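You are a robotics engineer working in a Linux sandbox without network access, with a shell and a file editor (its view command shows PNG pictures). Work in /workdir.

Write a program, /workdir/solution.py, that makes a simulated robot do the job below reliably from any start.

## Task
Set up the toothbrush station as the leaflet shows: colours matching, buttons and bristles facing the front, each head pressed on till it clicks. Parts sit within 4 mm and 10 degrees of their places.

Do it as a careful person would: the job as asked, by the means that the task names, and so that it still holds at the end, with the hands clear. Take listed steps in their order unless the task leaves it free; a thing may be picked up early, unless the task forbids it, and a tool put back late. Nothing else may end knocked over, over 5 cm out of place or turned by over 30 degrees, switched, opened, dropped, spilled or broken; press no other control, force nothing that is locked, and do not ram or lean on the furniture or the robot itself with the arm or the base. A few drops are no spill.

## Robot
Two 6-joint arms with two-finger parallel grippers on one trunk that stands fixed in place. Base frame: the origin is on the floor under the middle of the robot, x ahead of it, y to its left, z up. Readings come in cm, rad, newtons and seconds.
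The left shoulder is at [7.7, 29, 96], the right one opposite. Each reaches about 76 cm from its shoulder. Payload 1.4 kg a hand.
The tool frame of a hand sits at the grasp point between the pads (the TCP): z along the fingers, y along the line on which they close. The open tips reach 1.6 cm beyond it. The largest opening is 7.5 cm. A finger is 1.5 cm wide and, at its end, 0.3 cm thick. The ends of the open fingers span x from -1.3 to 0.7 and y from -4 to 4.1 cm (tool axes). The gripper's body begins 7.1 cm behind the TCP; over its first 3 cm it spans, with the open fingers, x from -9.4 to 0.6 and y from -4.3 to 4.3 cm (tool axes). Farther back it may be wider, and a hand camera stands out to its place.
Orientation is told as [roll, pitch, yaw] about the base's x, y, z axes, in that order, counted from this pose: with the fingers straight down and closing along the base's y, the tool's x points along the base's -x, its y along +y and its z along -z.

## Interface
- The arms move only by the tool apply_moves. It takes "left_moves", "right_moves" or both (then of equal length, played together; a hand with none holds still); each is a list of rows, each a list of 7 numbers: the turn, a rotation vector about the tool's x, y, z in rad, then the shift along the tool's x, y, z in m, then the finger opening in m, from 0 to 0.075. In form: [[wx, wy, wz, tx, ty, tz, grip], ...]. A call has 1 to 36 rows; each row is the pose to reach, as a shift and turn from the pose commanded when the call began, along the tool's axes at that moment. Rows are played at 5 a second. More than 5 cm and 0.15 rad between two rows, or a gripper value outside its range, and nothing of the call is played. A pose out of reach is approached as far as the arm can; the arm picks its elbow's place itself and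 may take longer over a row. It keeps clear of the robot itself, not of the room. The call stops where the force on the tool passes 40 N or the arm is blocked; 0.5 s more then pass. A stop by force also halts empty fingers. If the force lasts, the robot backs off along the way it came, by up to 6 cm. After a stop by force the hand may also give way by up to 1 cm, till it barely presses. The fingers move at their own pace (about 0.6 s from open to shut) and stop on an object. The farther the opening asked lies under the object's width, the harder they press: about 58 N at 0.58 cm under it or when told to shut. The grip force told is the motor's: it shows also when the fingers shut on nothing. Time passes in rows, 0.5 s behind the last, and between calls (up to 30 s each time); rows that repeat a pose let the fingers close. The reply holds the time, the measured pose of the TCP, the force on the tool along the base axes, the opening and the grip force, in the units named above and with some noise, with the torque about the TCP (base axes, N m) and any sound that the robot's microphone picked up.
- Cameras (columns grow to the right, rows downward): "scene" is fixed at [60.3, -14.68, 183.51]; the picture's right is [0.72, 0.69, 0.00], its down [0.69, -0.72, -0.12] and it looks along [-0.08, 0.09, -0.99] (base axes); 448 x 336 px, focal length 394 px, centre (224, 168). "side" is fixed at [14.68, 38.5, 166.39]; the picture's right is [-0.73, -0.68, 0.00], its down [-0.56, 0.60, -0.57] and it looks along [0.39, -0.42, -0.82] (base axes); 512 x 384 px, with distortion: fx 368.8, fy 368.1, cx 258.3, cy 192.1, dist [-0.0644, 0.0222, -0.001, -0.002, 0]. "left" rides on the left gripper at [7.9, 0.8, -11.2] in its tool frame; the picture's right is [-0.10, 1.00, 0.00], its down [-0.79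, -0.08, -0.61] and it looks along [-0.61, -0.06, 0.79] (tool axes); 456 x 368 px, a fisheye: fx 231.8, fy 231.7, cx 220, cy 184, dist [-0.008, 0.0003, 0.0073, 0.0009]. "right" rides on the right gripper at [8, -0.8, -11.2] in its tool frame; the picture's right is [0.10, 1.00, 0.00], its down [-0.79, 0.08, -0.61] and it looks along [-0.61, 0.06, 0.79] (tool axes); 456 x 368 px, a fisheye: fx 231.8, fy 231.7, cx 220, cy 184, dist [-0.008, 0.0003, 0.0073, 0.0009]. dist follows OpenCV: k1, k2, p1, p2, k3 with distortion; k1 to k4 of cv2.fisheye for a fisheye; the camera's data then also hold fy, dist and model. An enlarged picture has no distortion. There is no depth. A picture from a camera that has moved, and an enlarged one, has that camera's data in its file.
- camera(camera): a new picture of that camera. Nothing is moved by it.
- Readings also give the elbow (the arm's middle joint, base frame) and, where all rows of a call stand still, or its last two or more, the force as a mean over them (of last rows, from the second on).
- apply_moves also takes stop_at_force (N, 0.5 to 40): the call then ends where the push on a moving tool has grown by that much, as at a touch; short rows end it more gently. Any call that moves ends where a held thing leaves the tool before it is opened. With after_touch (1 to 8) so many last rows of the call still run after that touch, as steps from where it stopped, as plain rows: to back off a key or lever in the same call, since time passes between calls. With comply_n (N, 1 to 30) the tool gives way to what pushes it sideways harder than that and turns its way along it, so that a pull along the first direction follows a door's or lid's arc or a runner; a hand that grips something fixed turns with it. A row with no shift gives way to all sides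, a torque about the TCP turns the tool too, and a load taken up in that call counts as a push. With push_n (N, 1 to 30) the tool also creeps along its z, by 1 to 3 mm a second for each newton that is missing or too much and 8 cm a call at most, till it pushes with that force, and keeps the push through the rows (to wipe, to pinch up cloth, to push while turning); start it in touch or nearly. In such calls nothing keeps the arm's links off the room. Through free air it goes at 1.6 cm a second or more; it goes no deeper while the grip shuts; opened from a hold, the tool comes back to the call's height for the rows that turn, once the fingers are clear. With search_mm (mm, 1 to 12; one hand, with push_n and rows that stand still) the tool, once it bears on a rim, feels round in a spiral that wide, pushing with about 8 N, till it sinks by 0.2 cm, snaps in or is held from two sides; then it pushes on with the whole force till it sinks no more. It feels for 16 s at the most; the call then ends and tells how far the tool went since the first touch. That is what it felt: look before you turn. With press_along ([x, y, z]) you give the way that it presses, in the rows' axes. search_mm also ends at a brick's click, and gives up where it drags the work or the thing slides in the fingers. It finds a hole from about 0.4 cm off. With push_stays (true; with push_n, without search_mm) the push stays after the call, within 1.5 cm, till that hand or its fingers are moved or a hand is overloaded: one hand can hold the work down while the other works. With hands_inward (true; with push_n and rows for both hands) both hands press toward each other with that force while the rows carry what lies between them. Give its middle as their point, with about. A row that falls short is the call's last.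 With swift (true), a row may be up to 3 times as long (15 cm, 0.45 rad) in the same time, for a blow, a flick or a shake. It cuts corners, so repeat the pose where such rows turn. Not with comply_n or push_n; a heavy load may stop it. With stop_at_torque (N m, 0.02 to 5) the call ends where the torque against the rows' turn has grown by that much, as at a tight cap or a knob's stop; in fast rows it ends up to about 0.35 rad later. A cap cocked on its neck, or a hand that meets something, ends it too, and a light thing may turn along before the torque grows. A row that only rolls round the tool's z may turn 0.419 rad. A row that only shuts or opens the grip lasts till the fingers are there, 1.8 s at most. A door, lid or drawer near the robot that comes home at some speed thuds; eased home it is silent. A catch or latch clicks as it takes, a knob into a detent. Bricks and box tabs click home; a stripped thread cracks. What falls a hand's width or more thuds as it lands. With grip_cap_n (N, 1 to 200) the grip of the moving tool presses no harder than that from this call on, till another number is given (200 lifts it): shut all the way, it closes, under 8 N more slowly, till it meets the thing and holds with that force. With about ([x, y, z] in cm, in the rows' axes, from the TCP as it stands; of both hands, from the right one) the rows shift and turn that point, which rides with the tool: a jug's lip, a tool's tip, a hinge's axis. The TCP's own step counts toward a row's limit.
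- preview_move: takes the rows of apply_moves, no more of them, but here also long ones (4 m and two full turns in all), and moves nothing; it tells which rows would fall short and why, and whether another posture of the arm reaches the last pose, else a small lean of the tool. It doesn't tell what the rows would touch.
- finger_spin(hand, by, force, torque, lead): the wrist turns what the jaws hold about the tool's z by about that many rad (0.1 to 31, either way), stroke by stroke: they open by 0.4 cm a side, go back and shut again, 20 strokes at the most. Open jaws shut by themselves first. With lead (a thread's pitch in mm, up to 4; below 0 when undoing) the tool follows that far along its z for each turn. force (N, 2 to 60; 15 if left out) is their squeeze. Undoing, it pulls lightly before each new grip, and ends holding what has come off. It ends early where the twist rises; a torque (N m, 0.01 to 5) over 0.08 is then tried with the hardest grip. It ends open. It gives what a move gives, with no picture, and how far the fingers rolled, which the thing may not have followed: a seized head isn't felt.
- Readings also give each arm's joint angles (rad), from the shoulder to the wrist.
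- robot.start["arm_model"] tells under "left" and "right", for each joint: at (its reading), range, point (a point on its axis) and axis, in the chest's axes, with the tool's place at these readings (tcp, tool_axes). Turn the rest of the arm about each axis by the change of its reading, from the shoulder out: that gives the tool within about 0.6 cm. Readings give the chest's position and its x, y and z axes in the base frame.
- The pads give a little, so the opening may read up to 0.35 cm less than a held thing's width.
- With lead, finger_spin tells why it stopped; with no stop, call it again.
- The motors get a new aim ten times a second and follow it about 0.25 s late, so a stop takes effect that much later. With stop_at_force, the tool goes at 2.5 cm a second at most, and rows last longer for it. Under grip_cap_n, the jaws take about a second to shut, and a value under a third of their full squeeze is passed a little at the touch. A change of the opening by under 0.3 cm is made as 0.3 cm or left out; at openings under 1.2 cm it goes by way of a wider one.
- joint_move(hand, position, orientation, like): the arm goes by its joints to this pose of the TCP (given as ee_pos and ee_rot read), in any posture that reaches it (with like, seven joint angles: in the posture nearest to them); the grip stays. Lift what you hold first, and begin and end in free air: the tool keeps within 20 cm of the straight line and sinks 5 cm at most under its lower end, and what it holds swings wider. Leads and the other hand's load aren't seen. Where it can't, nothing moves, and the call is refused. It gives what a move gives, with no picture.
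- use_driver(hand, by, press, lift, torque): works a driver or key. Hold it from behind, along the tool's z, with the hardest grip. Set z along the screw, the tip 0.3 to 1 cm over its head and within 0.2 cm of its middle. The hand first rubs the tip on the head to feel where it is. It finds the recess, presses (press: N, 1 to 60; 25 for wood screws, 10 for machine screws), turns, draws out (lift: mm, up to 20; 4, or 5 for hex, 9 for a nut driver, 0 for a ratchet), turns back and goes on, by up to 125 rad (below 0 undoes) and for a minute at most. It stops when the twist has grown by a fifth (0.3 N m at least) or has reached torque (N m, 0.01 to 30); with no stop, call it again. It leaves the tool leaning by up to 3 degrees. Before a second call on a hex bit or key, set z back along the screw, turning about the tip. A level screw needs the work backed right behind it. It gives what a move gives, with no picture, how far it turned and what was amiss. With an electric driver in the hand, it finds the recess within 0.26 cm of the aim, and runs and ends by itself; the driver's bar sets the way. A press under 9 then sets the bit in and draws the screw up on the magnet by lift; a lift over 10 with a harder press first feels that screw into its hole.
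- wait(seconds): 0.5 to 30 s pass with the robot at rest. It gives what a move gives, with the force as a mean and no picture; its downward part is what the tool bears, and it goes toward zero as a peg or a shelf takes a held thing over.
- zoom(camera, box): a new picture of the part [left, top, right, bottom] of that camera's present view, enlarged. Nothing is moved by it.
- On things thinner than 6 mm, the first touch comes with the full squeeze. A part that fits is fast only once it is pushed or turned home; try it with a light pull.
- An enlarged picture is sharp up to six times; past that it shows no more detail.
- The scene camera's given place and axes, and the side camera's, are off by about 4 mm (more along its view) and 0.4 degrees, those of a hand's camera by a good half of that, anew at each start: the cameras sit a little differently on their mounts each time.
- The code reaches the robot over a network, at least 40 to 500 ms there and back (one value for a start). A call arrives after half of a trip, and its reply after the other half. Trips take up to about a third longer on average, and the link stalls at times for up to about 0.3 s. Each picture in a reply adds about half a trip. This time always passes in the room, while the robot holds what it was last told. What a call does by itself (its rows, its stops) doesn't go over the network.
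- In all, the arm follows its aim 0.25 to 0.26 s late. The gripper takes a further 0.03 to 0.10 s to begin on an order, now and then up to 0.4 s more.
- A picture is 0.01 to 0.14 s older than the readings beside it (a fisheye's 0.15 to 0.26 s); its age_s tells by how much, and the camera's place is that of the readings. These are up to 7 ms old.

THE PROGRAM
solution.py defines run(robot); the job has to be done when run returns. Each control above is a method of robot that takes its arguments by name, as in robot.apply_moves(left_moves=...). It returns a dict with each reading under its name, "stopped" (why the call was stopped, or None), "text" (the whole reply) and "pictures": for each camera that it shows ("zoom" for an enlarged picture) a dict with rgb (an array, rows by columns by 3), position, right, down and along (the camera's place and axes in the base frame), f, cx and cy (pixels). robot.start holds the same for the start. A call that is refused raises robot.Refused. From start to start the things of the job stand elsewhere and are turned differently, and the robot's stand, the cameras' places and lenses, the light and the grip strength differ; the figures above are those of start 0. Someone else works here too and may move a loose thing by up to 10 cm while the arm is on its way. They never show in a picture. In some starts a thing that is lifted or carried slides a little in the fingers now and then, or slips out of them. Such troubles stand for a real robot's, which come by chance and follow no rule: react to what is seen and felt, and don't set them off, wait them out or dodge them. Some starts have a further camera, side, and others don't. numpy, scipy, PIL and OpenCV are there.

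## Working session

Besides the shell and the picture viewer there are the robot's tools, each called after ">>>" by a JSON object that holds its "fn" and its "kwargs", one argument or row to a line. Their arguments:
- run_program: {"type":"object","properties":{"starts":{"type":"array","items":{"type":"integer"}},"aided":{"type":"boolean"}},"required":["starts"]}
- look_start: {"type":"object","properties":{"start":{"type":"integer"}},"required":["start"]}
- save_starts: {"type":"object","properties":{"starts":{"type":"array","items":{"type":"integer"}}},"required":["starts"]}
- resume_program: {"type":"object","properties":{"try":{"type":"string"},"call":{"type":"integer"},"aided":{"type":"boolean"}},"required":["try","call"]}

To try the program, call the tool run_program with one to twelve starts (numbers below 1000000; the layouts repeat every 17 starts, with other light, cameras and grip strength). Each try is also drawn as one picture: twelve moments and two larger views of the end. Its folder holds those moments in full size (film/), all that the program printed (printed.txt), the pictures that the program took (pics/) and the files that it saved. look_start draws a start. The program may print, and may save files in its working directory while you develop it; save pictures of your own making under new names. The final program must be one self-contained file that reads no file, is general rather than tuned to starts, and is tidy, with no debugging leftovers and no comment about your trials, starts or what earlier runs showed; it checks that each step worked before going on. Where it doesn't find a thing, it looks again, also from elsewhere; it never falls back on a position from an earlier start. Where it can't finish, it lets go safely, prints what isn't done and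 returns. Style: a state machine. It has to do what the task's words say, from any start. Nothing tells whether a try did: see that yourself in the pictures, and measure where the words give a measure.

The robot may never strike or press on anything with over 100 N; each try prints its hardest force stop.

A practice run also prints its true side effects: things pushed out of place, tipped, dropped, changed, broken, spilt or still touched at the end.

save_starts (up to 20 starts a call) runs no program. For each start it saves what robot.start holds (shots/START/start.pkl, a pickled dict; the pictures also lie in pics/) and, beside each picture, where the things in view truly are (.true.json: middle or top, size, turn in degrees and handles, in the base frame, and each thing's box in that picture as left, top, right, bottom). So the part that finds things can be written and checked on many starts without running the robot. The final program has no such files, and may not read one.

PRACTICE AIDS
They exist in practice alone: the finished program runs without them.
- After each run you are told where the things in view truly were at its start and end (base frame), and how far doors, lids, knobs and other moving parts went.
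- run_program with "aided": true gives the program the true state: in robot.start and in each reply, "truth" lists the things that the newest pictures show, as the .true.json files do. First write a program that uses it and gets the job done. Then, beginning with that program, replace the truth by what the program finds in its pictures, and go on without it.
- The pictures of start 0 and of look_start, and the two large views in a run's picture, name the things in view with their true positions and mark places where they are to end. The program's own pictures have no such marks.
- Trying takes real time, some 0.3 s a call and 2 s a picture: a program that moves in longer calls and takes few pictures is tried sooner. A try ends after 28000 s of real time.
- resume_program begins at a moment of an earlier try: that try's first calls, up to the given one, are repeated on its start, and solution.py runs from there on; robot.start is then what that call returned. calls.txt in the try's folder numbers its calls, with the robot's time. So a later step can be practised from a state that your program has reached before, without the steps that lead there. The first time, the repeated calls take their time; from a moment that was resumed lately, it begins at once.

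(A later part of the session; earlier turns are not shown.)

```bash
cd /workdir; cat src/p6_plan.py
```

```text
# ------------------------------------------------------------------ planning

ROBOT_BODY = (Block([-60, -50, 0], [17, 50, 93]), Block([-60, -10, 0], [7, 10, 200]))
FAR = 3.0

# For each kind of part: the heights on its axis where it may be held, the best of them, and how
# far beyond the TCP its axis then lies.
HOLDS = {"handle": ((4.3, 5.4, 6.5, 7.5, 8.7, 9.9), 7.0, 0.3),
         "ring": ((0.5,), 0.5, 1.0),
         "head": ((0.8, 1.5, 2.0, 2.4, 3.1, 3.8), 2.2, 0.6),
         "timer": ((1.0, 2.5, 4.3, 6.0, 7.4), 6.5, 0.2),
         "beaker": ((1.6, 3.0, 4.4, 5.8, 7.0), 5.8, 0.0)}
PITCHES = np.arange(-150, 151, 5)
YAWS = np.arange(-180, 180, 10)
BACK_OFF = 4.5
SPARE = 1.2
LIFT = 3.2
DEAD_END = 20.0


def shape_distance(body, points):
    return np.min([part.distance(points) for part in body.solids], 0)


class Grasps:
    """The ways to hold a part: poses of the hand in the part's axes, by hold and by yaw."""

    def __init__(self, body, arm):
        (heights, best, depth), width = HOLDS[body.kind], WIDTH[body.kind]
        style, height, pitch, yaw = combinations(range(3), heights, PITCHES, YAWS)
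        R, cos, sin = aim(pitch, yaw), np.cos(np.radians(pitch)), np.sin(np.radians(pitch))
        # Style 0 holds it deep in the pads. The others use the very tips, which then stay clear
        # of what it rests on: 1 if it lies, 2 if it is a ring that stands.
        overlap = width / 2 - 0.32
        depth = np.choose(style, [depth, 1.6 + (np.maximum(0.9 * cos, -0.7 * cos) - overlap)
                                  / np.maximum(abs(sin), 0.1), 1.25])
        if body.kind == "ring":
            height = np.where(style == 2, 0.18, -0.1) + (1.6 - depth) * abs(cos) + np.maximum(0.7 * sin, -0.9 * sin)
            height = np.where(style == 1, best, height)
        self.hands = Pose(along(height, EZ) - along(depth, R[..., 2]), R)
        fits = np.choose(style, [True, (abs(sin) > 0.7) & (width < 3), (cos > 0.4) & (body.kind == "ring")])
        cost = (0.15 * (height - best)) ** 2 + 0.1 * (pitch < 0) + 0.4 * (style > 0)
        if body.kind == "head":
            cost += ramp(abs(pitch), 15, 70) + 1.5 * (abs(height - 2) > 1)
        else:
            cost += ramp(abs(pitch), 55, 150)
        self.cost = np.where(fits, cost, np.inf)
        shut, wide = arm.gripper_balls(width), arm.gripper_balls(width + SPARE)
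        shut[FINGERS.stop:, 3] += 0.6
        for balls, back in ((shut, 0), (wide, 1), (wide, 2)):
            for live in batches(np.flatnonzero(np.isfinite(self.cost)), 1000):
                points = self.hands[live].out(balls[:, :3] - back * EZ)
                self.cost[live[(shape_distance(body, points) - balls[:, 3]).min(1) < -0.03]] = np.inf


class Planner:
    """Finds postures and paths that keep the arms clear of everything known."""

    def __init__(self, world):
        self.world, self.grasps = world, {}
        self.rng = np.random.default_rng(0)
        self.sides = [arm.points[0, 1] + 9 * arm.sign for arm in (world.arms["right"], world.arms["left"])]
        self.obstructed = {side: [] for side in world.arms}

    def widen(self, points):
        """Notes that there is no wall as far to the sides as these points."""
        self.sides = [min(self.sides[0], points[:, 1].min()), max(self.sides[1], points[:, 1].max())]

    def other(self, arm):
        return self.world.arms["right" if arm.side == "left" else "left"]

    def load(self, arm):
        return next((b for b in self.world.bodies.values() if b.parent == arm.side), None)

    def room_gaps(self, centres, radii, skip=()):
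        """How far each ball is from the walls, the table and the things on it, up to FAR."""
        world = self.world
        gaps = np.minimum(centres[..., 1] - self.sides[0], self.sides[1] - centres[..., 1])
        gaps = np.minimum(gaps, centres[..., 2] - world.pose("table").p[2])
        gaps, radii = np.minimum(gaps - radii, FAR), np.broadcast_to(radii, gaps.shape)
        for body in world.bodies.values():
            if body.name in skip or world.carried(body.name) or not body.solids:
                continue
            pose = world.pose(body.name)
            low, high = (corner + FAR * k for corner, k in zip(body.bounds(pose), (-1, 1)))
            close = np.nonzero((centres[..., 2] - radii < high[2]) & (centres[..., 1] - radii < high[1])
                               & (centres[..., 1] + radii > low[1]) & (centres[..., 0] + radii > low[0]))
            points, sizes, found = pose.into(centres[close]), radii[close], gaps[close]
            for part in body.solids if len(points) else ():
                near = np.flatnonzero(norm(points - part.centre) < part.size + sizes + found)
                found[near] = np.minimum(found[near], part.distance(points[near]) - sizes[near])
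            gaps[close] = found
        return gaps

    def room(self, arm, q, opening, skip=(), passing=False):
        """For each posture: the room that the arm has, as a share of what it should have.
        On the way it should have more, and its load and the other arm count as well."""
        hands, joints = arm.frames(q)
        balls, (links, link_radii) = arm.gripper_balls(opening), arm.link_balls(joints)
        if passing and self.load(arm):
            skin = self.load(arm).local.out(self.load(arm).skin)
            balls = np.vstack([np.c_[skin, np.zeros(len(skin))], balls])
        centres = np.concatenate([links[:, 7:], hands.out(balls[:, :3])], 1)
        radii = np.r_[link_radii[7:], balls[:, 3]]
        wish = np.interp(radii, (0.15, 1.0, 4.0), (1.5, 1.8, 2.8) if passing else (0.5, 1.2, 2.5))
        gaps = self.room_gaps(centres, radii, skip)
        for block in ROBOT_BODY:
            gaps = np.minimum(gaps, block.distance(centres) - radii)
        ends = np.stack([centres[:, -1], hands.p], 1)
        room = np.minimum((gaps / wish).min(1), norm(ends[:, :, None] - links[:, None, :13]).min((1, 2)) - 7)
        if passing:
            theirs, their_radii = self.other(arm).balls()
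            mine, bulky = (radii > 1.3) | (radii < 0.2), (their_radii > 1.3) | (their_radii < 0.2)
            apart = norm(centres[:, mine, None] - theirs[bulky]) - radii[mine, None] - their_radii[bulky]
            room = np.minimum(room, apart.min((1, 2)) / 4 - 0.25)
        for posture in self.obstructed[arm.side]:
            room = np.minimum(room, norm((q - posture) * (10, 10, 10, 4, 2, 2)))
        return room

    def parking(self, arm):
        """A high posture that leaves the middle free: as far to the arm's side as there is room."""
        postures = np.tile(arm.solve(Pose([32, arm.points[0, 1], 105], aim(20))), (7, 1))
        postures[:, 0] += arm.sign * arm.axes[0, 2] * np.radians(np.linspace(30, 0, 7))
        return postures[np.argmax(np.minimum(self.room(arm, postures, OPEN), 1.05))]

    # ---- paths

    def route(self, arm, goal, opening):
        """The corners of a clear path in joint space from where the arm is to a posture: the
        first with room to spare, else the roomiest. None if there is none."""
        ends = np.array([arm.q, goal])
        first, last = self.room(arm, ends, opening, passing=True)
        best, best_room = None, min(first, last, 0.55) - 0.08
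        for corners in self.detours(arm, ends) if last >= 0 else ():
            path = between(corners, 0.03)
            tools = arm.chain(path)[0]
            way = np.r_[0, np.cumsum(norm(np.diff(tools.p, axis=0)))]
            least = np.minimum(first + 0.06 * way, last + 0.06 * (way[-1] - way)) - 0.08
            room = self.room(arm, path, opening, passing=True)
            if (room > np.minimum(least, 0.9)).all():
                return corners[1:]
            if room.min() > best_room and (room > np.minimum(least, 0.5)).all():
                best, best_room = corners[1:], room.min()
        return best

    def detours(self, arm, ends):
        """Paths between two postures: the straight one, then ones by ever wider ways round."""
        yield ends
        hands = arm.frames(ends)[0]
        for size in (3, 5, 8, 12, 18, 25):
            rises = [size * EZ, size * (EZ - 0.6 * EX), size * (0.7 * EZ - 0.7 * hands.axis)]
            rises += list(size * (0.6 * EZ + 0.6 * self.rng.normal(size=(8, 2, 3))))
            for rise in rises:
                up, down = hands.shifted(rise)
                straight = Pose.join([line(hands[0], up, 5), line(up, down, 9), line(down, hands[1], 5)])[:-1]
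                for vias in map(arm.joints_for, (up, down, hands.shifted(rise), straight)):
                    if np.any(arm.leeway(vias) > 0):
                        yield np.vstack([ends[0], vias[arm.leeway(vias) > 0], ends[1]])
        for _ in range(60):
            vias = ends + self.rng.normal(size=(2, 6)) * 0.25 - (0, 0.35, 0, 0, 0, 0)
            if arm.leeway(vias).min() > 0:
                yield np.vstack([ends[0], vias, ends[1]])

    # ---- views

    def vantages(self, arm, points, distance, cost_of_way, but, lowest):
        """Postures from which the arm's camera sees these points, the best first, with the hand
        and its camera above the height lowest. cost_of_way judges the way the camera looks."""
        target = points.mean(0)
        pitch, yaw, aside, scale = combinations(np.arange(-10, 101, 11), np.arange(-96, 97, 12),
                                                (-0.45, 0, 0.45), (0.8, 1, 1.3, 1.7))
        R = aim(pitch, yaw)
        way = turned(R, unit(np.c_[0 * aside - 0.25, aside, 0 * aside + 0.97]))
        eyes = target - along(distance * scale, way)
        hands = Pose(eyes - R @ arm.mount.p, R)
        q = arm.joints_for(hands)
        allowed = (arm.leeway(q) > 0.08) & (np.minimum(eyes[:, 2], hands.p[:, 2]) > lowest)
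        cost = np.where(allowed, cost_of_way(way) + abs(np.log(scale)) + 0.4 * abs(aside)
                        + 0.08 * norm(q - arm.q), np.inf)
        order = np.argsort(cost)[:np.isfinite(cost).sum()]
        for batch in batches(order, 60):
            for i in batch[self.room(arm, q[batch], arm.grip, passing=True) > 1]:
                if self.world.hidden(points, eyes[i], but, [self.other(arm)]).mean() < 0.25:
                    yield q[i]

    # ---- grasps

    def stance_cost(self, arm, body, hands, lift=LIFT):
        """What it costs to take or leave a part with the hand at each of these poses: to go
        between there and above it with the part, and between there and behind it without."""
        stations = [(0, 0, SPARE), (lift, 0, 0), (0, BACK_OFF, SPARE), (0, BACK_OFF / 3, SPARE), (lift / 2, 0, 0)]
        cost = 3 * hands.R[:, 2, 1] ** 2 + np.where(hands.axis[:, 2] > 0.2, np.inf, 0)
        cost[(arm.leeway(arm.solve(hands)) < -0.1) | (abs(hands.R[:, 2, 1]) > 0.6)] = np.inf
        postures = np.zeros((len(stations), len(cost), 6))
        for k, (rise, back, _) in enumerate(stations):
            live = np.flatnonzero(np.isfinite(cost))
            postures[k, live] = arm.joints_for(hands[live].shifted(rise * EZ - back * hands.axis[live]))
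            leeway = arm.leeway(postures[k, live])
            cost[live] += np.where(leeway > 0.04, 0.3 * ramp(leeway, 0.5, 0) ** 2, np.inf)
        for k, (_, _, spare) in enumerate(stations):
            for live in batches(np.flatnonzero(np.isfinite(cost)), 1000):
                room = self.room(arm, postures[k, live], WIDTH[body.kind] + spare, [body.name])
                cost[live] += np.where(room > 0.25, ramp(room, 1.1, 0) ** 2, np.inf)
        for posture in self.obstructed[arm.side]:
            cost += ramp(norm(postures - posture).min(0), 0.7, 0.1)
        return cost

    def opening(self, arm, body, hand):
        """How far to open the fingers to take a part: generously, if there is room."""
        postures = arm.joints_for(hand.shifted(along([0, -1.5, -3], hand.axis)))
        openings = np.minimum(WIDTH[body.kind] + SPARE + np.array([1.0, 0.5, 0]), OPEN)
        return max(openings, key=lambda opening: min(self.room(arm, postures, opening, [body.name]).min(), 0.5))

    def ways_to_hold(self, body, arm):
        if (body.kind, arm.side) not in self.grasps:
            self.grasps[body.kind, arm.side] = Grasps(body, arm)
        return self.grasps[body.kind, arm.side]

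    def grasp_costs(self, arm, body, pose, lift=LIFT):
        """The cost of each way to hold a part at this pose, by hold and by yaw."""
        grasps = self.ways_to_hold(body, arm)
        cost, live = grasps.cost / 2, np.flatnonzero(np.isfinite(grasps.cost))
        cost[live] += self.stance_cost(arm, body, pose @ grasps.hands[live], lift)
        return cost.reshape(-1, len(YAWS))

    def goal_costs(self, body, goal, turn_cost, lift):
        """For each arm: the cost of each way to hold a part that is to be left at a goal.
        turn_cost says what it costs, by YAWS, to leave it turned there."""
        straight = [self.grasp_costs(arm, body, goal, lift) for arm in self.world.arms.values()]
        return [np.min([np.roll(costs, -yaw // 10, 1) + extra for yaw, extra in zip(YAWS, turn_cost)], 0)
                for costs in straight]

    def staging_costs(self, arm, body, stages, costs):
        """For each of some poses of a part: the cheapest way to hold it there, with its cost."""
        grasps, costs = self.ways_to_hold(body, arm), costs.flatten()
        live, balls = np.flatnonzero(np.isfinite(costs)), arm.gripper_balls(WIDTH[body.kind] + SPARE)
        hands = stages[0] @ grasps.hands[live]
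        lowest = (hands.out(balls[:, :3])[..., 2] - balls[:, 3]).min(1) - stages[0].out(body.skin)[:, 2].min()
        costs[live] += np.where((hands.axis[:, 2] < -0.3) & (lowest > 0.15), 6 * hands.R[:, 2, 1] ** 2, np.inf)
        jumbled = costs + self.rng.uniform(0, 0.7, len(costs))
        best = np.argsort(jumbled)[:min(14, np.isfinite(costs).sum())]
        found = np.full((len(stages.p), len(best) + 1), np.inf)
        if len(best):
            stage, way = combinations(range(len(stages.p)), best)
            found[:, :-1] = (costs[way] + self.stance_cost(arm, body, stages[stage] @ grasps.hands[way])).reshape(
                len(found), -1)
        return found.min(1), np.r_[best, 0][found.argmin(1)]

    @staticmethod
    def attitudes(body, grasp):
        """The ways a part may be put down from a grasp: standing, and lying under the hand."""
        side = unit(cross(EZ, grasp.R[:, 1]))
        up = -side * np.sign(side @ grasp.axis + 1e-6)
        return ([np.eye(3)] * (body.kind != "handle")
                + [np.array([EZ, cross(up, EZ), up])] * (body.kind != "ring"))

    def stages(self, body, attitude, spots):
        """Free poses for a part in this attitude on some of these spots, and their costs. A good
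        one is near, and one from which the part cannot roll toward the table's edge."""
        board, count = self.world.pose("board"), 9000
        yaws = np.where(np.arange(count) % 2, self.rng.uniform(0, 360, count), heading(board.R[:, 0]))
        detour = norm(spots - self.world.middle(body.name)) + norm(spots - board.p)
        chance = np.exp(-detour / 14)
        chosen = self.rng.choice(len(spots), count, p=chance / chance.sum())
        middles = spots[chosen] + self.rng.uniform(-0.7, 0.7, (count, 3)) * (1, 1, 0)
        poses = Pose(middles, yawed(yaws) @ attitude)
        poses = poses.shifted(-square_to(poses.R @ body.middle, EZ) - (body.skin @ attitude[2]).min() * EZ)
        roll = cross(poses.axis, EZ)
        astray = KDTree(spots[:, :2]).query((middles + 8 * np.array([roll, -roll]))[..., :2])[0].max(0)
        costs = (0.015 * (detour[chosen] - detour.min()) + 0.15 * np.maximum(astray - 1, 0)
                 + (2.0 if body.kind == "handle" else 0.5) * abs(roll @ board.R[:, 0]))
        footing = poses.out(body.skin[body.skin[:, 2] > 4 * (body.kind == "handle")])
        fits = (abs(board.into(footing)[..., :2]) < np.array(BOARD_HALF) - 0.6).all((1, 2))
        fits |= middles[:, 2] < board.p[2] - 0.5
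        for live in batches(np.flatnonzero(fits), 1000):
            skin = poses[live].out(body.skin)
            skin[..., 2] = np.maximum(skin[..., 2], middles[live, 2:] + 1)
            fits[live] = self.room_gaps(skin, 0, [body.name]).min(1) > 0.95
        best = np.flatnonzero(fits)[np.argsort((costs + self.rng.uniform(0, 2.5, count))[fits])[:300]]
        return poses[best], costs[best]

    def best_stage(self, body, stages, costs, leave):
        """The cost and the index of the stage that is best, given the move from there to the goal."""
        order = np.argsort(costs)[:min(150, np.isfinite(costs).sum())]
        if not len(order):
            return np.inf, 0
        costs = costs[order] + np.min([self.staging_costs(arm, body, stages[order], at_goal)[0]
                                       for arm, at_goal in zip(self.world.arms.values(), leave)], 0, initial=DEAD_END)
        return costs.min(), order[costs.argmin()]

    def transfer(self, body, leave, spots, aside=False):
        """The next move that brings a part toward a goal with the costs leave: an arm, the hand's
        pose in the part's axes, and where to put it down on the way (None: at the goal, unless
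        it is to go aside). None if there is no such move."""
        arms = list(self.world.arms.values())
        take = [self.grasp_costs(arm, body, self.world.pose(body.name)) for arm in arms]
        options = [(np.inf if aside else (a + b).min(), arm, (a + b).argmin(), None)
                   for arm, a, b in zip(arms, take, leave)]
        if aside or (min(option[0] for option in options) > 2.5 and np.min(leave) < np.inf):
            for arm, costs in zip(arms, take):
                options += self.staged_options(arm, body, costs, leave, spots) if costs.min() < np.inf else []
        cost, arm, way, stage = min(options, key=lambda option: option[0])
        return (arm, self.ways_to_hold(body, arm).hands[way], stage) if cost < np.inf else None

    def staged_options(self, arm, body, take, leave, spots):
        """Moves that put a part down, standing or lying, on its way to the goal."""
        for attitude in self.attitudes(body, self.ways_to_hold(body, arm).hands[take.argmin()]):
            stages, costs = self.stages(body, attitude, spots)
            if len(costs):
                first, ways = self.staging_costs(arm, body, stages, take)
                cost, best = self.best_stage(body, stages, costs + first, leave)
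                yield 1.5 + cost, arm, ways[best], stages[best]

    def resting_place(self, arm, body, leave, spots):
        """A free pose in which the arm can put down the part that it holds, or None."""
        grasp, options = body.local.inverse(), [(np.inf, None)]
        for attitude in self.attitudes(body, grasp):
            stages, costs = self.stages(body, attitude, spots)
            costs += np.min([self.stance_cost(arm, body, stages.shifted(gap * EZ) @ grasp) + 2 * DEAD_END * gap
                             for gap in (0, 0.5, 1.0, 2.0, 4.0)], 0)
            if np.isfinite(costs).any():
                cost, best = self.best_stage(body, stages, costs, leave)
                options.append((cost, stages[best]))
        return min(options, key=lambda option: option[0])[1]
```

```bash
cd /workdir; cat src/pa_task.py
```

```text
# ---------------------------------------------------------------------- task

HOVER = 1.3
RETRY_OFFSETS = [(0, 0, 0), (0, 0, 0), (0.15, 0, 0), (-0.15, 0, 0), (0, 0.15, 0), (0, -0.15, 0)]
MOST_TRIES, MOST_SEARCHES, MOST_SETBACKS = 10, 10, 40


class State(enum.Enum):
    SURVEY = enum.auto()
    CHOOSE = enum.auto()
    SEARCH = enum.auto()
    PLAN = enum.auto()
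    FETCH = enum.auto()
    STAGE = enum.auto()
    CARRY = enum.auto()
    ALIGN = enum.auto()
    INSERT = enum.auto()
    PRESS = enum.auto()
    RELEASE = enum.auto()
    REVIEW = enum.auto()
    RECOVER = enum.auto()
    FINISH = enum.auto()
    END = enum.auto()


class Job:
    """A part and its seat, a point in the axes of its base. The part is free of the base from the
    height clear above the seat, and is guided by it below the height mouth."""

    def __init__(self, name, kind, colour, base, seat, clear, mouth):
        self.part = Body(name, kind, PART_SHAPES[kind](colour), colour)
        self.name, self.kind, self.base, self.seat = name, kind, base, seat
        self.clear, self.mouth = clear, mouth
        self.turn_cost = np.where((YAWS == 0) | (kind not in FACED), 0,
                                  6 + 0.05 * abs(YAWS) if kind == "handle" else np.inf)
        self.tries = self.searches = self.snags = 0
        self.checked, self.last_seen = True, None


def leaflet_steps(socket_colours):
    """The jobs in the leaflet's order: handles, rings, heads, timer, beaker."""
    def in_station(name, kind, colour, hole):
        return Job(name, kind, colour, "station", hole - WELL_DEPTH * EZ, WELL_DEPTH + 0.1, WELL_DEPTH + 0.1)

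    def on_handle(kind, own_colour, colour, seat, mouth):
        return Job("%s for the %s handle" % (kind, colour), kind, own_colour, colour + " handle", seat * EZ,
                   SHAFT_TIP - seat, mouth - seat)
    return [[in_station(c + " handle", "handle", c, hole) for c, hole in zip(socket_colours, SOCKETS)],
            [on_handle("ring", c, c, SHOULDER, COLLAR_TOP) for c in socket_colours],
            [on_handle("head", "pale", c, COLLAR_TOP, SHAFT_TIP) for c in socket_colours],
            [in_station("timer", "timer", "purple", WELLS["timer"])],
            [in_station("beaker", "beaker", "blue", WELLS["beaker"])]]


class Task(Worker):
    """The state machine. Each state is a method that returns the next state; a setback in any
    of them leads to RECOVER."""

    def __init__(self, robot):
        super().__init__(robot)
        self.steps, self.jobs, self.reviewed = [], [], False
        self.job = self.arm = self.grasp = self.stopover = None
        self.yaw, self.cameras, self.misses, self.setbacks = 0, [], 0, 0

    def run(self):
        state = State.SURVEY
        while state is not State.END:
            try:
                state = getattr(self, state.name.lower())()
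            except Setback as setback:
                print("Setback:", setback)
                self.setbacks += 1
                state = State.RECOVER if self.setbacks < MOST_SETBACKS + 3 else State.END
        left = [job.name for job in self.jobs if not self.done(job)
                or (job.kind in FACED and abs(self.present_yaw(job)) > 10)] if self.jobs else ["everything"]
        print("Not done: " + ", ".join(left) if left else "The station is set up.")

    # ---- how things stand

    def goal(self, job, yaw=0.0):
        return Pose(self.world.pose(job.base).out(job.seat), self.world.pose("station").R @ yawed(yaw))

    def goal_costs(self, job):
        if job.base not in self.world.bodies:
            return []
        return self.planner.goal_costs(job.part, self.goal(job), job.turn_cost, job.clear + HOVER)

    def found(self, job):
        return job.name in self.world.bodies and job.part.sure

    def present_yaw(self, job):
        return heading(self.goal(job).R.T @ self.world.pose(job.name).R[:, 0])

    def misfit(self, job):
        """How far (cm) a part's foot is beside and above its seat, and its tilt (degrees)."""
        miss = self.goal(job).inverse() @ self.world.pose(job.name)
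        return norm(miss.p[:2]), miss.p[2], angle_between(miss.axis, EZ)

    def seated(self, job):
        if not self.found(job) or job.part.parent != job.base:
            return False
        beside, above, tilt = self.misfit(job)
        return np.hypot(beside, above) < 0.3 and tilt < 7

    def yaws(self, job):
        """The turns from the front of a handle and of the head that is clicked on it and turns with it."""
        heads = [other for other in self.jobs if other.kind == "head" and other.base == job.name]
        yaws = np.array([self.present_yaw(each) for each in [job] + list(filter(self.seated, heads))])
        return yaws[abs(yaws - yaws[0]) < 20]

    def done(self, job):
        if job.kind != "handle" or not self.seated(job):
            return self.seated(job)
        return abs(self.yaws(job)).max() < 6 or abs(self.yaws(job).mean()) < 2.5

    def engaged(self, job):
        """Whether a part is in its socket or on its shaft."""
        beside, above, tilt = self.misfit(job)
        return beside < 0.35 and above < job.mouth - 0.4 and tilt < 12

    def lose(self, job):
        job.last_seen = self.world.middle(job.name)
        self.world.forget(job.name)

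    # ---- finding

    def survey(self):
        if not self.find_station():
            return State.FINISH
        self.go_round()
        self.map_table()
        self.steps = leaflet_steps(self.world.bodies["station"].colour)
        self.jobs = sum(self.steps, [])
        for job in sorted(self.jobs, key=lambda job: -WIDTH[job.kind]):
            self.spot(job.part)
        return State.CHOOSE

    def choose(self):
        """What is in a hand comes first, then what is not found, then a look at earlier steps."""
        due = self.due()
        for self.arm in self.arms.values():
            load = self.planner.load(self.arm)
            if load:
                self.job = next(job for job in self.jobs if job.part is load)
                return State.CARRY if self.job in due and self.grips(self.arm, load) else State.STAGE
        lacking = [job for job in self.jobs if not (self.found(job) and self.plausible(job.part))]
        if lacking:
            self.job = min(lacking, key=lambda job: job.name not in self.world.bodies)
            return State.SEARCH
        for job in self.jobs:
            job.last_seen = self.world.middle(job.name)
            job.checked &= bool(due) or self.reviewed
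        self.reviewed = not due
        self.job = next((job for job in self.jobs if not job.checked), None)
        return State.REVIEW if self.job else State.PLAN if due else State.FINISH

    def due(self):
        """The open jobs of the first step that is not done."""
        for step in self.steps:
            if not all(self.done(job) for job in step):
                return [job for job in step if not self.done(job) and job.base in self.world.bodies]
        return []

    def search(self):
        """Makes sure of a part. If it is not where it seemed, looks at its seat and round about."""
        job, world = self.job, self.world
        if job.name in world.bodies:
            if self.examine(job.name):
                job.searches, job.checked = 0, True
                return State.CHOOSE
            self.dismiss(job)
        job.searches += 1
        if job.searches > MOST_SEARCHES:
            return State.FINISH
        if job.searches % 4 == 1 and job.base in world.bodies and job.last_seen is not None:
            if norm(job.last_seen - self.goal(job).p) < 14:
                job.part.sure = False
                world.put(job.part, job.base, world.pose(job.base).inverse() @ self.goal(job), RATTLE)
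                return State.SEARCH
        if job.searches % 2 == 0 or not self.album:
            if job.last_seen is not None and job.searches % 4 != 0:
                self.go_about(job.last_seen, 0.04 * job.searches)
            else:
                self.go_round(0.02 * job.searches)
        self.spot(job.part)
        return State.CHOOSE

    def dismiss(self, job):
        """Gives up the place where a part seemed to be."""
        self.mirages.setdefault(job.name, []).append(self.world.pose(job.name) @ Pose(job.part.middle))
        self.world.forget(job.name)

    def review(self):
        """Looks once more at a part that is in place."""
        self.examine(self.job.name)
        self.job.checked = True
        return State.CHOOSE

    # ---- moving a part

    def plan(self):
        """Chooses the next move: straight to a seat, by way of the table, or of a part in the way."""
        due = sorted(self.due(), key=self.rank)
        moves = ((job, self.planner.transfer(job.part, self.goal_costs(job), self.free_spots())) for job in due)
        chosen = next(((job, move) for job, move in moves if move), None) or self.way_out(due[0])
        if chosen:
            self.job, (self.arm, self.grasp, self.stopover) = chosen
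            self.job.tries += 1
        if any(job.tries > MOST_TRIES or job.snags > MOST_TRIES for job in self.jobs):
            return State.FINISH
        return State.FETCH if chosen else State.CHOOSE

    def rank(self, job):
        """What was begun comes first, then what is nearest, so that no part passes over its like."""
        x, y, _ = self.world.pose("board").into(self.world.middle(job.name))
        return job.tries == 0, abs(y) if job.kind == "handle" else x

    def way_out(self, job):
        """For a job with no move: by turns looks at its part again, clears the way, and seeks it elsewhere."""
        job.snags += 1
        if job.snags % 4 == 0:
            self.dismiss(job)
        job.part.sure = job.snags % 4 > 1
        return self.clearing_move(job) if job.snags % 4 == 3 else None

    def clearing_move(self, job):
        """The nearest loose part's job, and a move that takes that part out of the way."""
        place, spots = self.world.middle(job.name), self.free_spots()
        loose = [other for other in self.jobs if other is not job and other.base == "station" and not self.done(other)]
        for other in sorted(loose, key=lambda other: norm(self.world.middle(other.name) - place)):
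            if norm(self.world.middle(other.name) - place) < 20:
                move = self.planner.transfer(other.part, self.goal_costs(other), spots[norm(spots - place) > 22], True)
                if move:
                    return other, move
        return None

    def fetch(self):
        """Takes a part. One that is in place already and needs only a push or a small turn stays there."""
        job, arm = self.job, self.arm
        self.album, self.mirages, self.misses, self.sounds = [], {}, 0, ""
        in_place = (self.stopover is None and job.part.parent == job.base and self.engaged(job)
                    and abs(self.present_yaw(job)) < 20)
        self.take(arm, job.part, self.grasp)
        if in_place:
            self.yaw, self.cameras = self.wanted_yaw(job), [arm]
            self.glide(arm, self.holding(job.part, self.goal(job, self.yaw), self.misfit(job)[1] + 0.1), 0.4)
            return State.INSERT
        self.glide(arm, arm.hand().shifted(LIFT * EZ), 0.7)
        self.see(arm, [job.name])
        if not self.grips(arm, job.part):
            raise Setback("the %s has slipped" % job.name)
        return State.CARRY if self.stopover is None else State.STAGE

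    def wanted_yaw(self, job):
        """The turn at which to leave a part: if a head is askew on its handle, they share the error."""
        yaws = self.yaws(job)
        return yaws[0] - yaws.mean() if job.kind in FACED else yaws[0]

    def stage(self):
        job, stopover, self.stopover = self.job, self.stopover, None
        if stopover is None:
            self.grasp = job.part.local.inverse()
            stopover = self.planner.resting_place(self.arm, job.part, self.goal_costs(job), self.free_spots())
        if stopover is None:
            raise Setback("there is no place for the %s" % job.name)
        self.put_down(self.arm, job.part, stopover, self.grasp)
        return State.CHOOSE

    def carry(self):
        """Brings the part above its seat, and the other hand's camera to watch."""
        job, arm = self.job, self.arm
        costs = job.turn_cost + self.planner.stance_cost(
            arm, job.part, self.holding(job.part, self.goal(job, YAWS)), job.clear + HOVER)
        if self.misses >= len(RETRY_OFFSETS) or not np.isfinite(costs).any():
            return State.STAGE
        self.yaw = YAWS[costs.argmin()] + self.wanted_yaw(job) * (job.kind in FACED)
        self.travel(arm, arm.joints_for(self.holding(job.part, self.goal(job, self.yaw), job.clear + HOVER)))
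        watched = self.watch(arm, self.goal(job).p + (job.clear + 0.5) * EZ, [job.name, job.base])
        self.cameras = [arm] + [self.planner.other(arm)] * watched
        return State.ALIGN

    def sight(self):
        """Measures the part and its base with the cameras at hand. Returns the part's matches."""
        job, world = self.job, self.world
        points = np.vstack([star(self.goal(job).p + job.mouth * EZ, 3), world.pose(job.name).out(job.part.skin)])
        return [self.see(arm, [job.name, job.base], 0.5, points)[0] for arm in self.cameras]

    def align(self):
        job, arm = self.job, self.arm
        for _ in range(4):
            before = self.holding(job.part, self.goal(job, self.yaw), job.clear + HOVER - 0.3)
            matches = self.sight()
            after = self.holding(job.part, self.goal(job, self.yaw), job.clear + HOVER - 0.3)
            if not self.grips(arm, job.part) or job.base not in self.world.bodies:
                raise Setback("the %s has slipped" % job.name)
            if norm(before.to(after)[3:]) > 0.25 or norm(before.to(after)[:3]) > 2.5:
                self.misses += 1
                return State.CARRY
            steady = norm(before.to(after)[:3]) < 0.15 and norm(arm.hand().to(after)[:3]) < 0.4
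            if steady and any(match.ok for match in matches):
                return State.INSERT
            self.glide(arm, after, 0.5)
        self.misses += 1
        return State.INSERT if any(match.ok for match in matches) else State.CARRY

    def insert(self):
        job, arm = self.job, self.arm
        seat = self.goal(job, self.yaw).shifted(RETRY_OFFSETS[self.misses % len(RETRY_OFFSETS)])
        if not self.engaged(job):
            if job.clear > job.mouth:
                self.glide(arm, self.holding(job.part, seat, job.mouth + 1.0), 0.4)
            self.aim_down(arm, job.part, seat, job.mouth)
        height = self.lower(arm, job.part, seat, job.mouth, -0.1)
        if job.kind == "head" and height < job.mouth - 0.4:
            return State.PRESS
        if height < 0.5:
            return State.RELEASE
        self.misses += 1
        self.glide(arm, self.holding(job.part, seat, job.clear + HOVER), 0.4)
        self.unsettle(job.base)
        return State.ALIGN if self.misses < len(RETRY_OFFSETS) else State.STAGE

    def unsettle(self, base):
        """A handle that was touched may have moved in its socket."""
        for job in self.jobs:
            if job.name == base:
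                job.checked = False
                self.world.loosen(base, spread([0.06, 0.06, 0], [0.2, 0.2, 1.5]))

    def press(self):
        self.push_home(self.arm, self.job.part, self.goal(self.job))
        return State.RELEASE

    def release(self):
        """Lets the part go on its seat, and looks how it sits. A head that has not clicked sits higher."""
        job, part = self.job, self.job.part
        proud = job.kind == "head" and not self.clicked()
        rest = self.goal(job, self.present_yaw(job)).shifted(0.7 * proud * EZ)
        play = 0.08 if job.base == "station" else 0.03
        self.let_go(self.arm, part, job.base, rest, spread([play, play, 0.06 + 0.3 * proud], [0.5, 0.5, 2.5]))
        self.unsettle(job.base)
        part.sure = any(match.ok for match in self.sight()) and part.sure
        return State.CHOOSE

    # ---- ending

    def recover(self):
        """Sees what the hands still hold, and takes them clear."""
        self.stopover = None
        for arm in self.arms.values():
            self.stay(arm, 4)
            load = self.planner.load(arm)
            if load and arm.opening < 0.3:
                self.lose(next(job for job in self.jobs if job.part is load))
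            if "station" in self.world.bodies:
                self.withdraw(arm)
            if arm.opening < 0.3:
                self.set_grip(arm, 2.0)
        return State.FINISH if self.setbacks >= MOST_SETBACKS else State.CHOOSE if self.jobs else State.SURVEY

    def finish(self):
        """Puts down what is still held, and takes the hands away."""
        for arm in self.arms.values():
            load = self.planner.load(arm)
            place = load and self.planner.resting_place(arm, load, [], self.free_spots())
            if place:
                self.put_down(arm, load, place, load.local.inverse())
            self.park(arm)
        return State.END


def run(robot):
    Task(robot).run()
```

```bash
cd /workdir; cat src/p7_rig.py src/p9_skills.py
```

```text
# ----------------------------------------------------------------------- rig

# How far a thing may be from where it is thought to be: in the fingers, where it is only guessed,
# where it was seen to rest, and on its seat.
SLIP = spread([0.5, 0.03, 0.5], [2, 8, 2])
GUESS = spread(0.5, 7)
SLIDE = spread([0.5, 0.5, 0.05], [0.7, 0.7, 7])
RATTLE = spread([0.1, 0.1, 0.3], [0.5, 0.5, 8])


class Setback(Exception):
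    """A step has not gone as planned."""


class Rig:
    """The robot's two arms and cameras, with the world as it is known."""

    def __init__(self, robot):
        self.robot = robot
        self.arms = {side: Arm(robot.start, side) for side in ("left", "right")}
        self.world = World(self.arms)
        self.planner = Planner(self.world)
        self.sounds, self.steady = "", True

    # ---- moving

    def send(self, arm, rows, **how):
        rows = np.c_[turn_of(rows.R), rows.p / 100, np.full(len(rows.p), arm.grip / 100)]
        try:
            reply = self.robot.apply_moves(**{arm.side + "_moves": rows.round(6).tolist()}, **how)
        except self.robot.Refused as refusal:
            raise Setback("a move of the %s arm was refused: %s" % (arm.side, refusal)) from None
        self.note(reply)
        self.steady = False
        if reply["stopped"] or any("out of reach" in key for key in reply):
            arm.anchor()
            raise self.obstruction(arm, arm.q, reply["stopped"] or "a move was out of the %s arm's reach" % arm.side)

    def obstruction(self, arm, q, reason):
        """A setback at a posture, which is shunned from now on unless a held part may be to blame."""
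        if not self.planner.load(arm):
            self.planner.obstructed[arm.side].append(q)
        return Setback(reason)

    def note(self, reply):
        for arm in self.arms.values():
            self.world.arm_moved(arm, arm.read(reply))
        self.sounds += str(reply.get("heard", ""))

    def play(self, arm, postures, free=True, **how):
        """Moves through joint postures, one a row, leading each joint by what friction and strain
        hold it back. What a free move falls short by is made up for in the next ones."""
        aims, before = [], arm.q
        for step in np.diff(np.vstack([arm.q, postures]), axis=0):
            arm.trend = np.clip(arm.trend + step / STIR, -1, 1)
            aims.append(arm.trend * FRICTION_LAG - arm.strain * SERVO_GIVE + arm.bias)
        aims = postures + np.array(aims)
        rows = arm.chain(arm.told)[0].inverse() @ arm.chain(aims)[0]
        self.send(arm, Pose.join([line(Pose(), rows[0], 2.8), rows[1:]]), **how)
        arm.told, short = aims[-1], postures[-1] - arm.q
        if free and abs(short).max() > 0.08:
            self.play(arm, np.tile(arm.q, (2, 1)), free=False)
            raise self.obstruction(arm, arm.q, "the %s arm did not get where it was sent" % arm.side)
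        if free:
            arm.bias += short * (0.4 + 0.5 * ramp(norm(arm.q - before), 0.05, 0.5))

    def stay(self, arm, rows=2, **how):
        self.send(arm, Pose(np.zeros((rows, 3))), **how)

    def set_grip(self, arm, opening, force=200):
        arm.grip = opening
        self.stay(arm, grip_cap_n=force)

    def follow(self, arm, corners, pace=3.5, **how):
        """Goes by straight lines in joint space through postures, at up to pace cm a row."""
        path = between(np.vstack([arm.q, corners]), 0.02)
        tools = arm.chain(path)[0]
        steps = tools[:-1].to(tools[1:])
        size = np.maximum(norm(steps[:, :3]) / pace, norm(steps[:, 3:]) / min(0.11, 0.04 * pace))
        way = np.r_[0, np.cumsum(size + 1e-9)]
        count = int(way[-1]) + 2
        marks = np.r_[(np.arange(1, count) - 0.5) / (count - 1), 1, 1] * way[-1]
        postures = np.array([np.interp(marks, way, joint) for joint in path.T]).T
        for rows in np.array_split(postures, len(postures) // 32 + 1):
            self.play(arm, rows, **how)

    def glide(self, arm, hand, pace=1.0, **how):
        """Moves the hand on a straight line to a pose."""
        self.follow(arm, arm.joints_for(line(arm.hand(), hand, 1.0)), pace, **how)

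    def settle(self, arm, hand, within, tries):
        """Closes the gap that friction leaves between the hand and a pose."""
        for _ in range(tries):
            miss = arm.hand().to(hand)
            if norm(miss[:3]) < within and norm(miss[3:]) < within / 8:
                break
            self.play(arm, np.tile(arm.joints_for(hand), (2, 1)))

    def travel(self, arm, q, grip=None):
        """Goes to a posture by a clear path, with the other arm out of the way if need be."""
        opening = max(arm.opening, grip or 0)
        route = self.planner.route(arm, q, opening)
        other = self.planner.other(arm)
        if route is None and not self.parked(other):
            way = self.planner.route(other, self.planner.parking(other), other.opening)
            if way is not None:
                self.drive(other, way)
                route = self.planner.route(arm, q, opening)
        if route is None:
            self.planner.obstructed[arm.side].append(q)
            raise Setback("there is no clear path for the %s arm" % arm.side)
        arm.grip = arm.grip if grip is None else grip
        self.drive(arm, route)

    def drive(self, arm, route):
        """Follows a route. Where the empty hand meets something unknown, it backs off."""
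        load, path = self.planner.load(arm), between(np.vstack([arm.q, route]), 0.02)
        try:
            self.follow(arm, route, 2.5 if load else 3.5)
        except Setback:
            if not load:
                self.follow(arm, path[max(norm(path - arm.q).argmin() - 8, 0)], 1.5)
            raise
        if load:
            self.world.loosen(load.name, spread([0.06, 0.01, 0.06], [0.2, 0.8, 0.2]))

    def parked(self, arm):
        return norm(arm.q - self.planner.parking(arm)) < 0.1

    def park(self, arm):
        if not self.parked(arm):
            self.travel(arm, self.planner.parking(arm))

    # ---- looking

    def view(self, arm, points, distance, cost_of_way, but=(), lowest=0.0):
        """Brings a camera to where it sees these points. False if there is no such place."""
        for q in itertools.islice(self.planner.vantages(arm, points, distance, cost_of_way, but, lowest), 4):
            route = self.planner.route(arm, q, arm.opening)
            if route is not None:
                self.drive(arm, route)
                return True
        return False

    def look(self, arm, points):
        """An enlarged picture of these points from a hand's camera, once the arms have come to rest."""
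        if not self.steady:
            self.note(self.robot.wait(seconds=0.7))
            self.steady = True
        data = self.robot.zoom(camera=arm.side, box=arm.window(points))["pictures"]["zoom"]
        picture = Picture(data, arm.gains)
        q = arm.solve(picture.eye @ arm.mount.inverse())
        self.world.arm_moved(arm, q - arm.q)
        arm.q, picture.eye = q, self.world.eye(arm)
        return picture

    def see(self, arm, names, margin=1.0, points=None, seek=True):
        """Pictures some things, or these points of them, and measures them. Returns their matches."""
        world = self.world
        if points is None:
            points = np.vstack([world.pose(name).out(world.bodies[name].skin) for name in names])
        margin += min(2.5 * world.doubt(names[0], arm.side, points.mean(0)), 3)
        return self.measure(arm, self.look(arm, star(points[:, None], margin).reshape(-1, 3)), names, seek)

    def freedom(self, body):
        if not body.loose:
            return SLIP if body.parent in self.arms else RATTLE
        return SLIDE + spread(0, [0, 0, 7], body.local.R) if body.sure else GUESS

    def measure(self, arm, picture, names, seek=True):
        """Refines all that a picture shows, and may seek the named things farther off. A part
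        that is missing from it is no longer sure."""
        world, matches = self.world, {}
        bodies = [world.bodies["station"], world.bodies["board"]]
        for body in bodies + sorted(world.parts(), key=lambda part: part.name not in names):
            jump = self.freedom(body) if seek and body.name in names else None
            matches[body.name] = world.measure(picture, arm, body.name, jump)
            if matches[body.name].absent and body.kind in LENGTH and not world.carried(body.name):
                body.sure = False
        return [matches[name] for name in names]

# ------------------------------------------------------------------ handling

GRIP_FORCE = {"handle": 35, "ring": 12, "head": 200, "timer": 20, "beaker": 20}
PRESS_FORCE = 34
STEP = 0.2


class Worker(Scout):
    """Takes parts, fits them and lets them go."""

    def __init__(self, robot):
        super().__init__(robot)
        self.doubted = set()

    def take(self, arm, body, grasp):
        """Shuts the fingers on a part. grasp is the hand's pose in the part's axes."""
        def hand(back=0.0):
            return self.world.pose(body.name).spun_like(lying.R) @ grasp @ Pose(-back * EZ)
        lying = self.world.pose(body.name)
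        planned = hand()
        opening = self.planner.opening(arm, body, planned)
        self.park(self.planner.other(arm))
        self.travel(arm, arm.joints_for(hand(BACK_OFF)), opening)
        self.confirm(arm, body)
        change = planned.to(hand())
        if norm(change[:3]) > 1.2 or norm(change[3:]) > 0.25:
            raise Setback("the %s has shifted" % body.name)
        self.glide(arm, hand(BACK_OFF - 1))
        self.glide(arm, hand(), stop_at_force=18)
        self.see(arm, [body.name], 1.5, seek=False)
        self.settle(arm, hand(), 0.08, 3)
        self.set_grip(arm, 0.0, GRIP_FORCE[body.kind])
        if not self.grips(arm, body):
            body.sure = False
            self.set_grip(arm, opening)
            raise Setback("the fingers did not shut on the %s" % body.name)
        self.attach(arm, body)

    def confirm(self, arm, body):
        """Checks that a part is still there. If it did not show from here before and was there
        all the same, it need not show now."""
        match, = self.see(arm, [body.name], 1.5)
        if body.name in self.doubted:
            self.doubted.discard(body.name)
        elif not match.ok:
            body.sure = False
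            self.doubted.add(body.name)
            raise Setback("the %s is not where it was" % body.name)

    @staticmethod
    def grips(arm, body):
        return -0.7 < arm.opening - WIDTH[body.kind] < 0.3

    def attach(self, arm, body):
        """The fingers have shut on a part: it rides with the hand, centred between them."""
        world = self.world
        world.hand_over(body.name, arm.side)
        body.sure = True
        world.loosen(body.name, spread([0.05, 0.3, 0.05], [2, 1.0, 2]) + spread(0, [0, 0, 3], body.local.R))
        ends = np.array([-1, 1]) * max(body.middle[2], 1.5)

        def model():
            points = body.local.out(body.middle + along(ends, EZ))
            A = np.zeros((2, len(world.cov)))
            A[:, world.slots[body.name]] = [lever(points.mean(0), point)[1] for point in points]
            return points[:, 1], A
        world.update(model, np.eye(2) / 0.03 ** 2, np.zeros(2))

    @staticmethod
    def holding(body, pose, height=0.0):
        """The hand's pose that has a held part this high above a pose."""
        return pose.shifted(height * EZ) @ body.local.inverse()

    def offset(self, body, pose):
        return self.world.pose(body.name).p - pose.p

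    def watch(self, arm, point, names):
        """Has the other hand's camera look at a point across this hand's line of sight."""
        sight = unit(square_to(point - self.world.eye(arm).p, EZ))
        return self.view(self.planner.other(arm), star(point, 0.7), 17,
                         lambda way: 2 * (way @ sight) ** 2 + 4 * (way[:, 2] + 0.55) ** 2, names)

    def nudge(self, arm, hand, **how):
        self.play(arm, np.tile(arm.joints_for(hand), (2, 1)), **how)

    def aim_down(self, arm, body, seat, mouth):
        """Brings a held part to just above the mouth over its seat. It comes from above each
        time, since the joints' friction is then the same and can be made up for."""
        for attempt in range(5):
            if attempt:
                self.nudge(arm, self.holding(body, seat, mouth + 5 * STEP), free=False)
            for height in mouth + STEP * np.arange(4, 0, -1):
                self.nudge(arm, self.holding(body, seat, height))
            if norm(self.offset(body, seat)[:2]) < 0.08 + 0.02 * attempt:
                break

    def lower(self, arm, body, seat, mouth, last):
        """Lowers a held part until it bears on something or is at the height last above its seat,
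        and steers it till it is past the mouth. Returns the height that it has come to."""
        height = reached = self.offset(body, seat)[2]
        while height > last and reached - height < 0.4:
            guided = reached < mouth - 0.3
            height = max(height - STEP * (1.5 if guided else 1), last)
            self.nudge(arm, self.holding(body, seat, height), free=False)
            reached = self.offset(body, seat)[2]
            if not guided and reached - height < STEP:
                arm.bias += 0.4 * (arm.joints_for(self.holding(body, seat, reached)) - arm.q)
        return reached

    def push(self, arm, body, seat, force):
        """Bears straight down on a held part with this force, and keeps it over its seat."""
        there = self.holding(body, seat, self.offset(body, seat)[2])
        arm.bias += 0.5 * (arm.joints_for(there) - arm.q)
        arm.bear(body.local.p, force * EZ)
        self.nudge(arm, there, free=False)

    def push_home(self, arm, body, seat):
        """Pushes a held part down ever harder till it clicks, then eases off."""
        unloaded, force = arm.bias.copy(), 0.0
        for _ in range(24):
            if self.clicked() or arm.force[2] > PRESS_FORCE or self.offset(body, seat)[2] < -1.5:
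                break
            force = min(force + (4 if force < 20 else 2.5), arm.force[2] + 8)
            self.push(arm, body, seat, force)
        for left in (0.75, 0.5, 0.25, 0, 0):
            arm.bias = unloaded + min(2 * left + 0.5, 1) * (arm.bias - unloaded)
            self.push(arm, body, seat, left * force)

    def clicked(self):
        return "snap" in self.sounds or "click" in self.sounds

    def let_go(self, arm, body, parent, pose, cov):
        """Opens the fingers, where the part will come to rest at this pose, and backs away."""
        self.nudge(arm, arm.hand(), free=False)
        self.set_grip(arm, WIDTH[body.kind] + SPARE)
        self.world.put(body, parent, self.world.pose(parent).inverse() @ pose, cov)
        self.glide(arm, arm.hand() @ Pose(-BACK_OFF * EZ))

    def put_down(self, arm, body, stage, grasp):
        """Puts a held part down at a free pose on the table or the board, chosen for this grasp."""
        hand = stage @ grasp
        self.park(self.planner.other(arm))
        self.travel(arm, arm.joints_for(self.holding(body, stage.spun_like(hand.R @ body.local.R), LIFT)))
        self.see(arm, [body.name], 4.0)
        stage = stage.spun_like(hand.R @ body.local.R)
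        self.glide(arm, self.holding(body, stage, 0.9), 0.6)
        self.lower(arm, body, stage, 0.0, -0.5)
        rest = stage.shifted(square_to(self.offset(body, stage), EZ))
        rolls = spread(0, [0, 0, 20 * (stage.axis[2] < 0.5)], stage.R)
        self.let_go(arm, body, "table", rest, spread([0.4, 0.4, 0.05], [1, 1, 3]) + rolls)
        body.sure = False

    def withdraw(self, arm):
        """Takes the hand out of a tight place: upward with a part, else rather backward."""
        hand, load = arm.hand(), self.planner.load(arm)
        ways = [EZ] if load else [-hand.axis, unit(EZ - hand.axis), EZ]
        paths = [arm.joints_for(line(hand, hand.shifted(BACK_OFF * way), 1.0)) for way in ways]
        paths = [path for path in paths if arm.leeway(path).min() > 0]
        rooms = [min(self.planner.room(arm, path, arm.opening, passing=True).min(), 0.3) for path in paths]
        if paths and hand.p[2] < self.level() + 26:
            self.follow(arm, paths[int(np.argmax(rooms))], 0.7)
```

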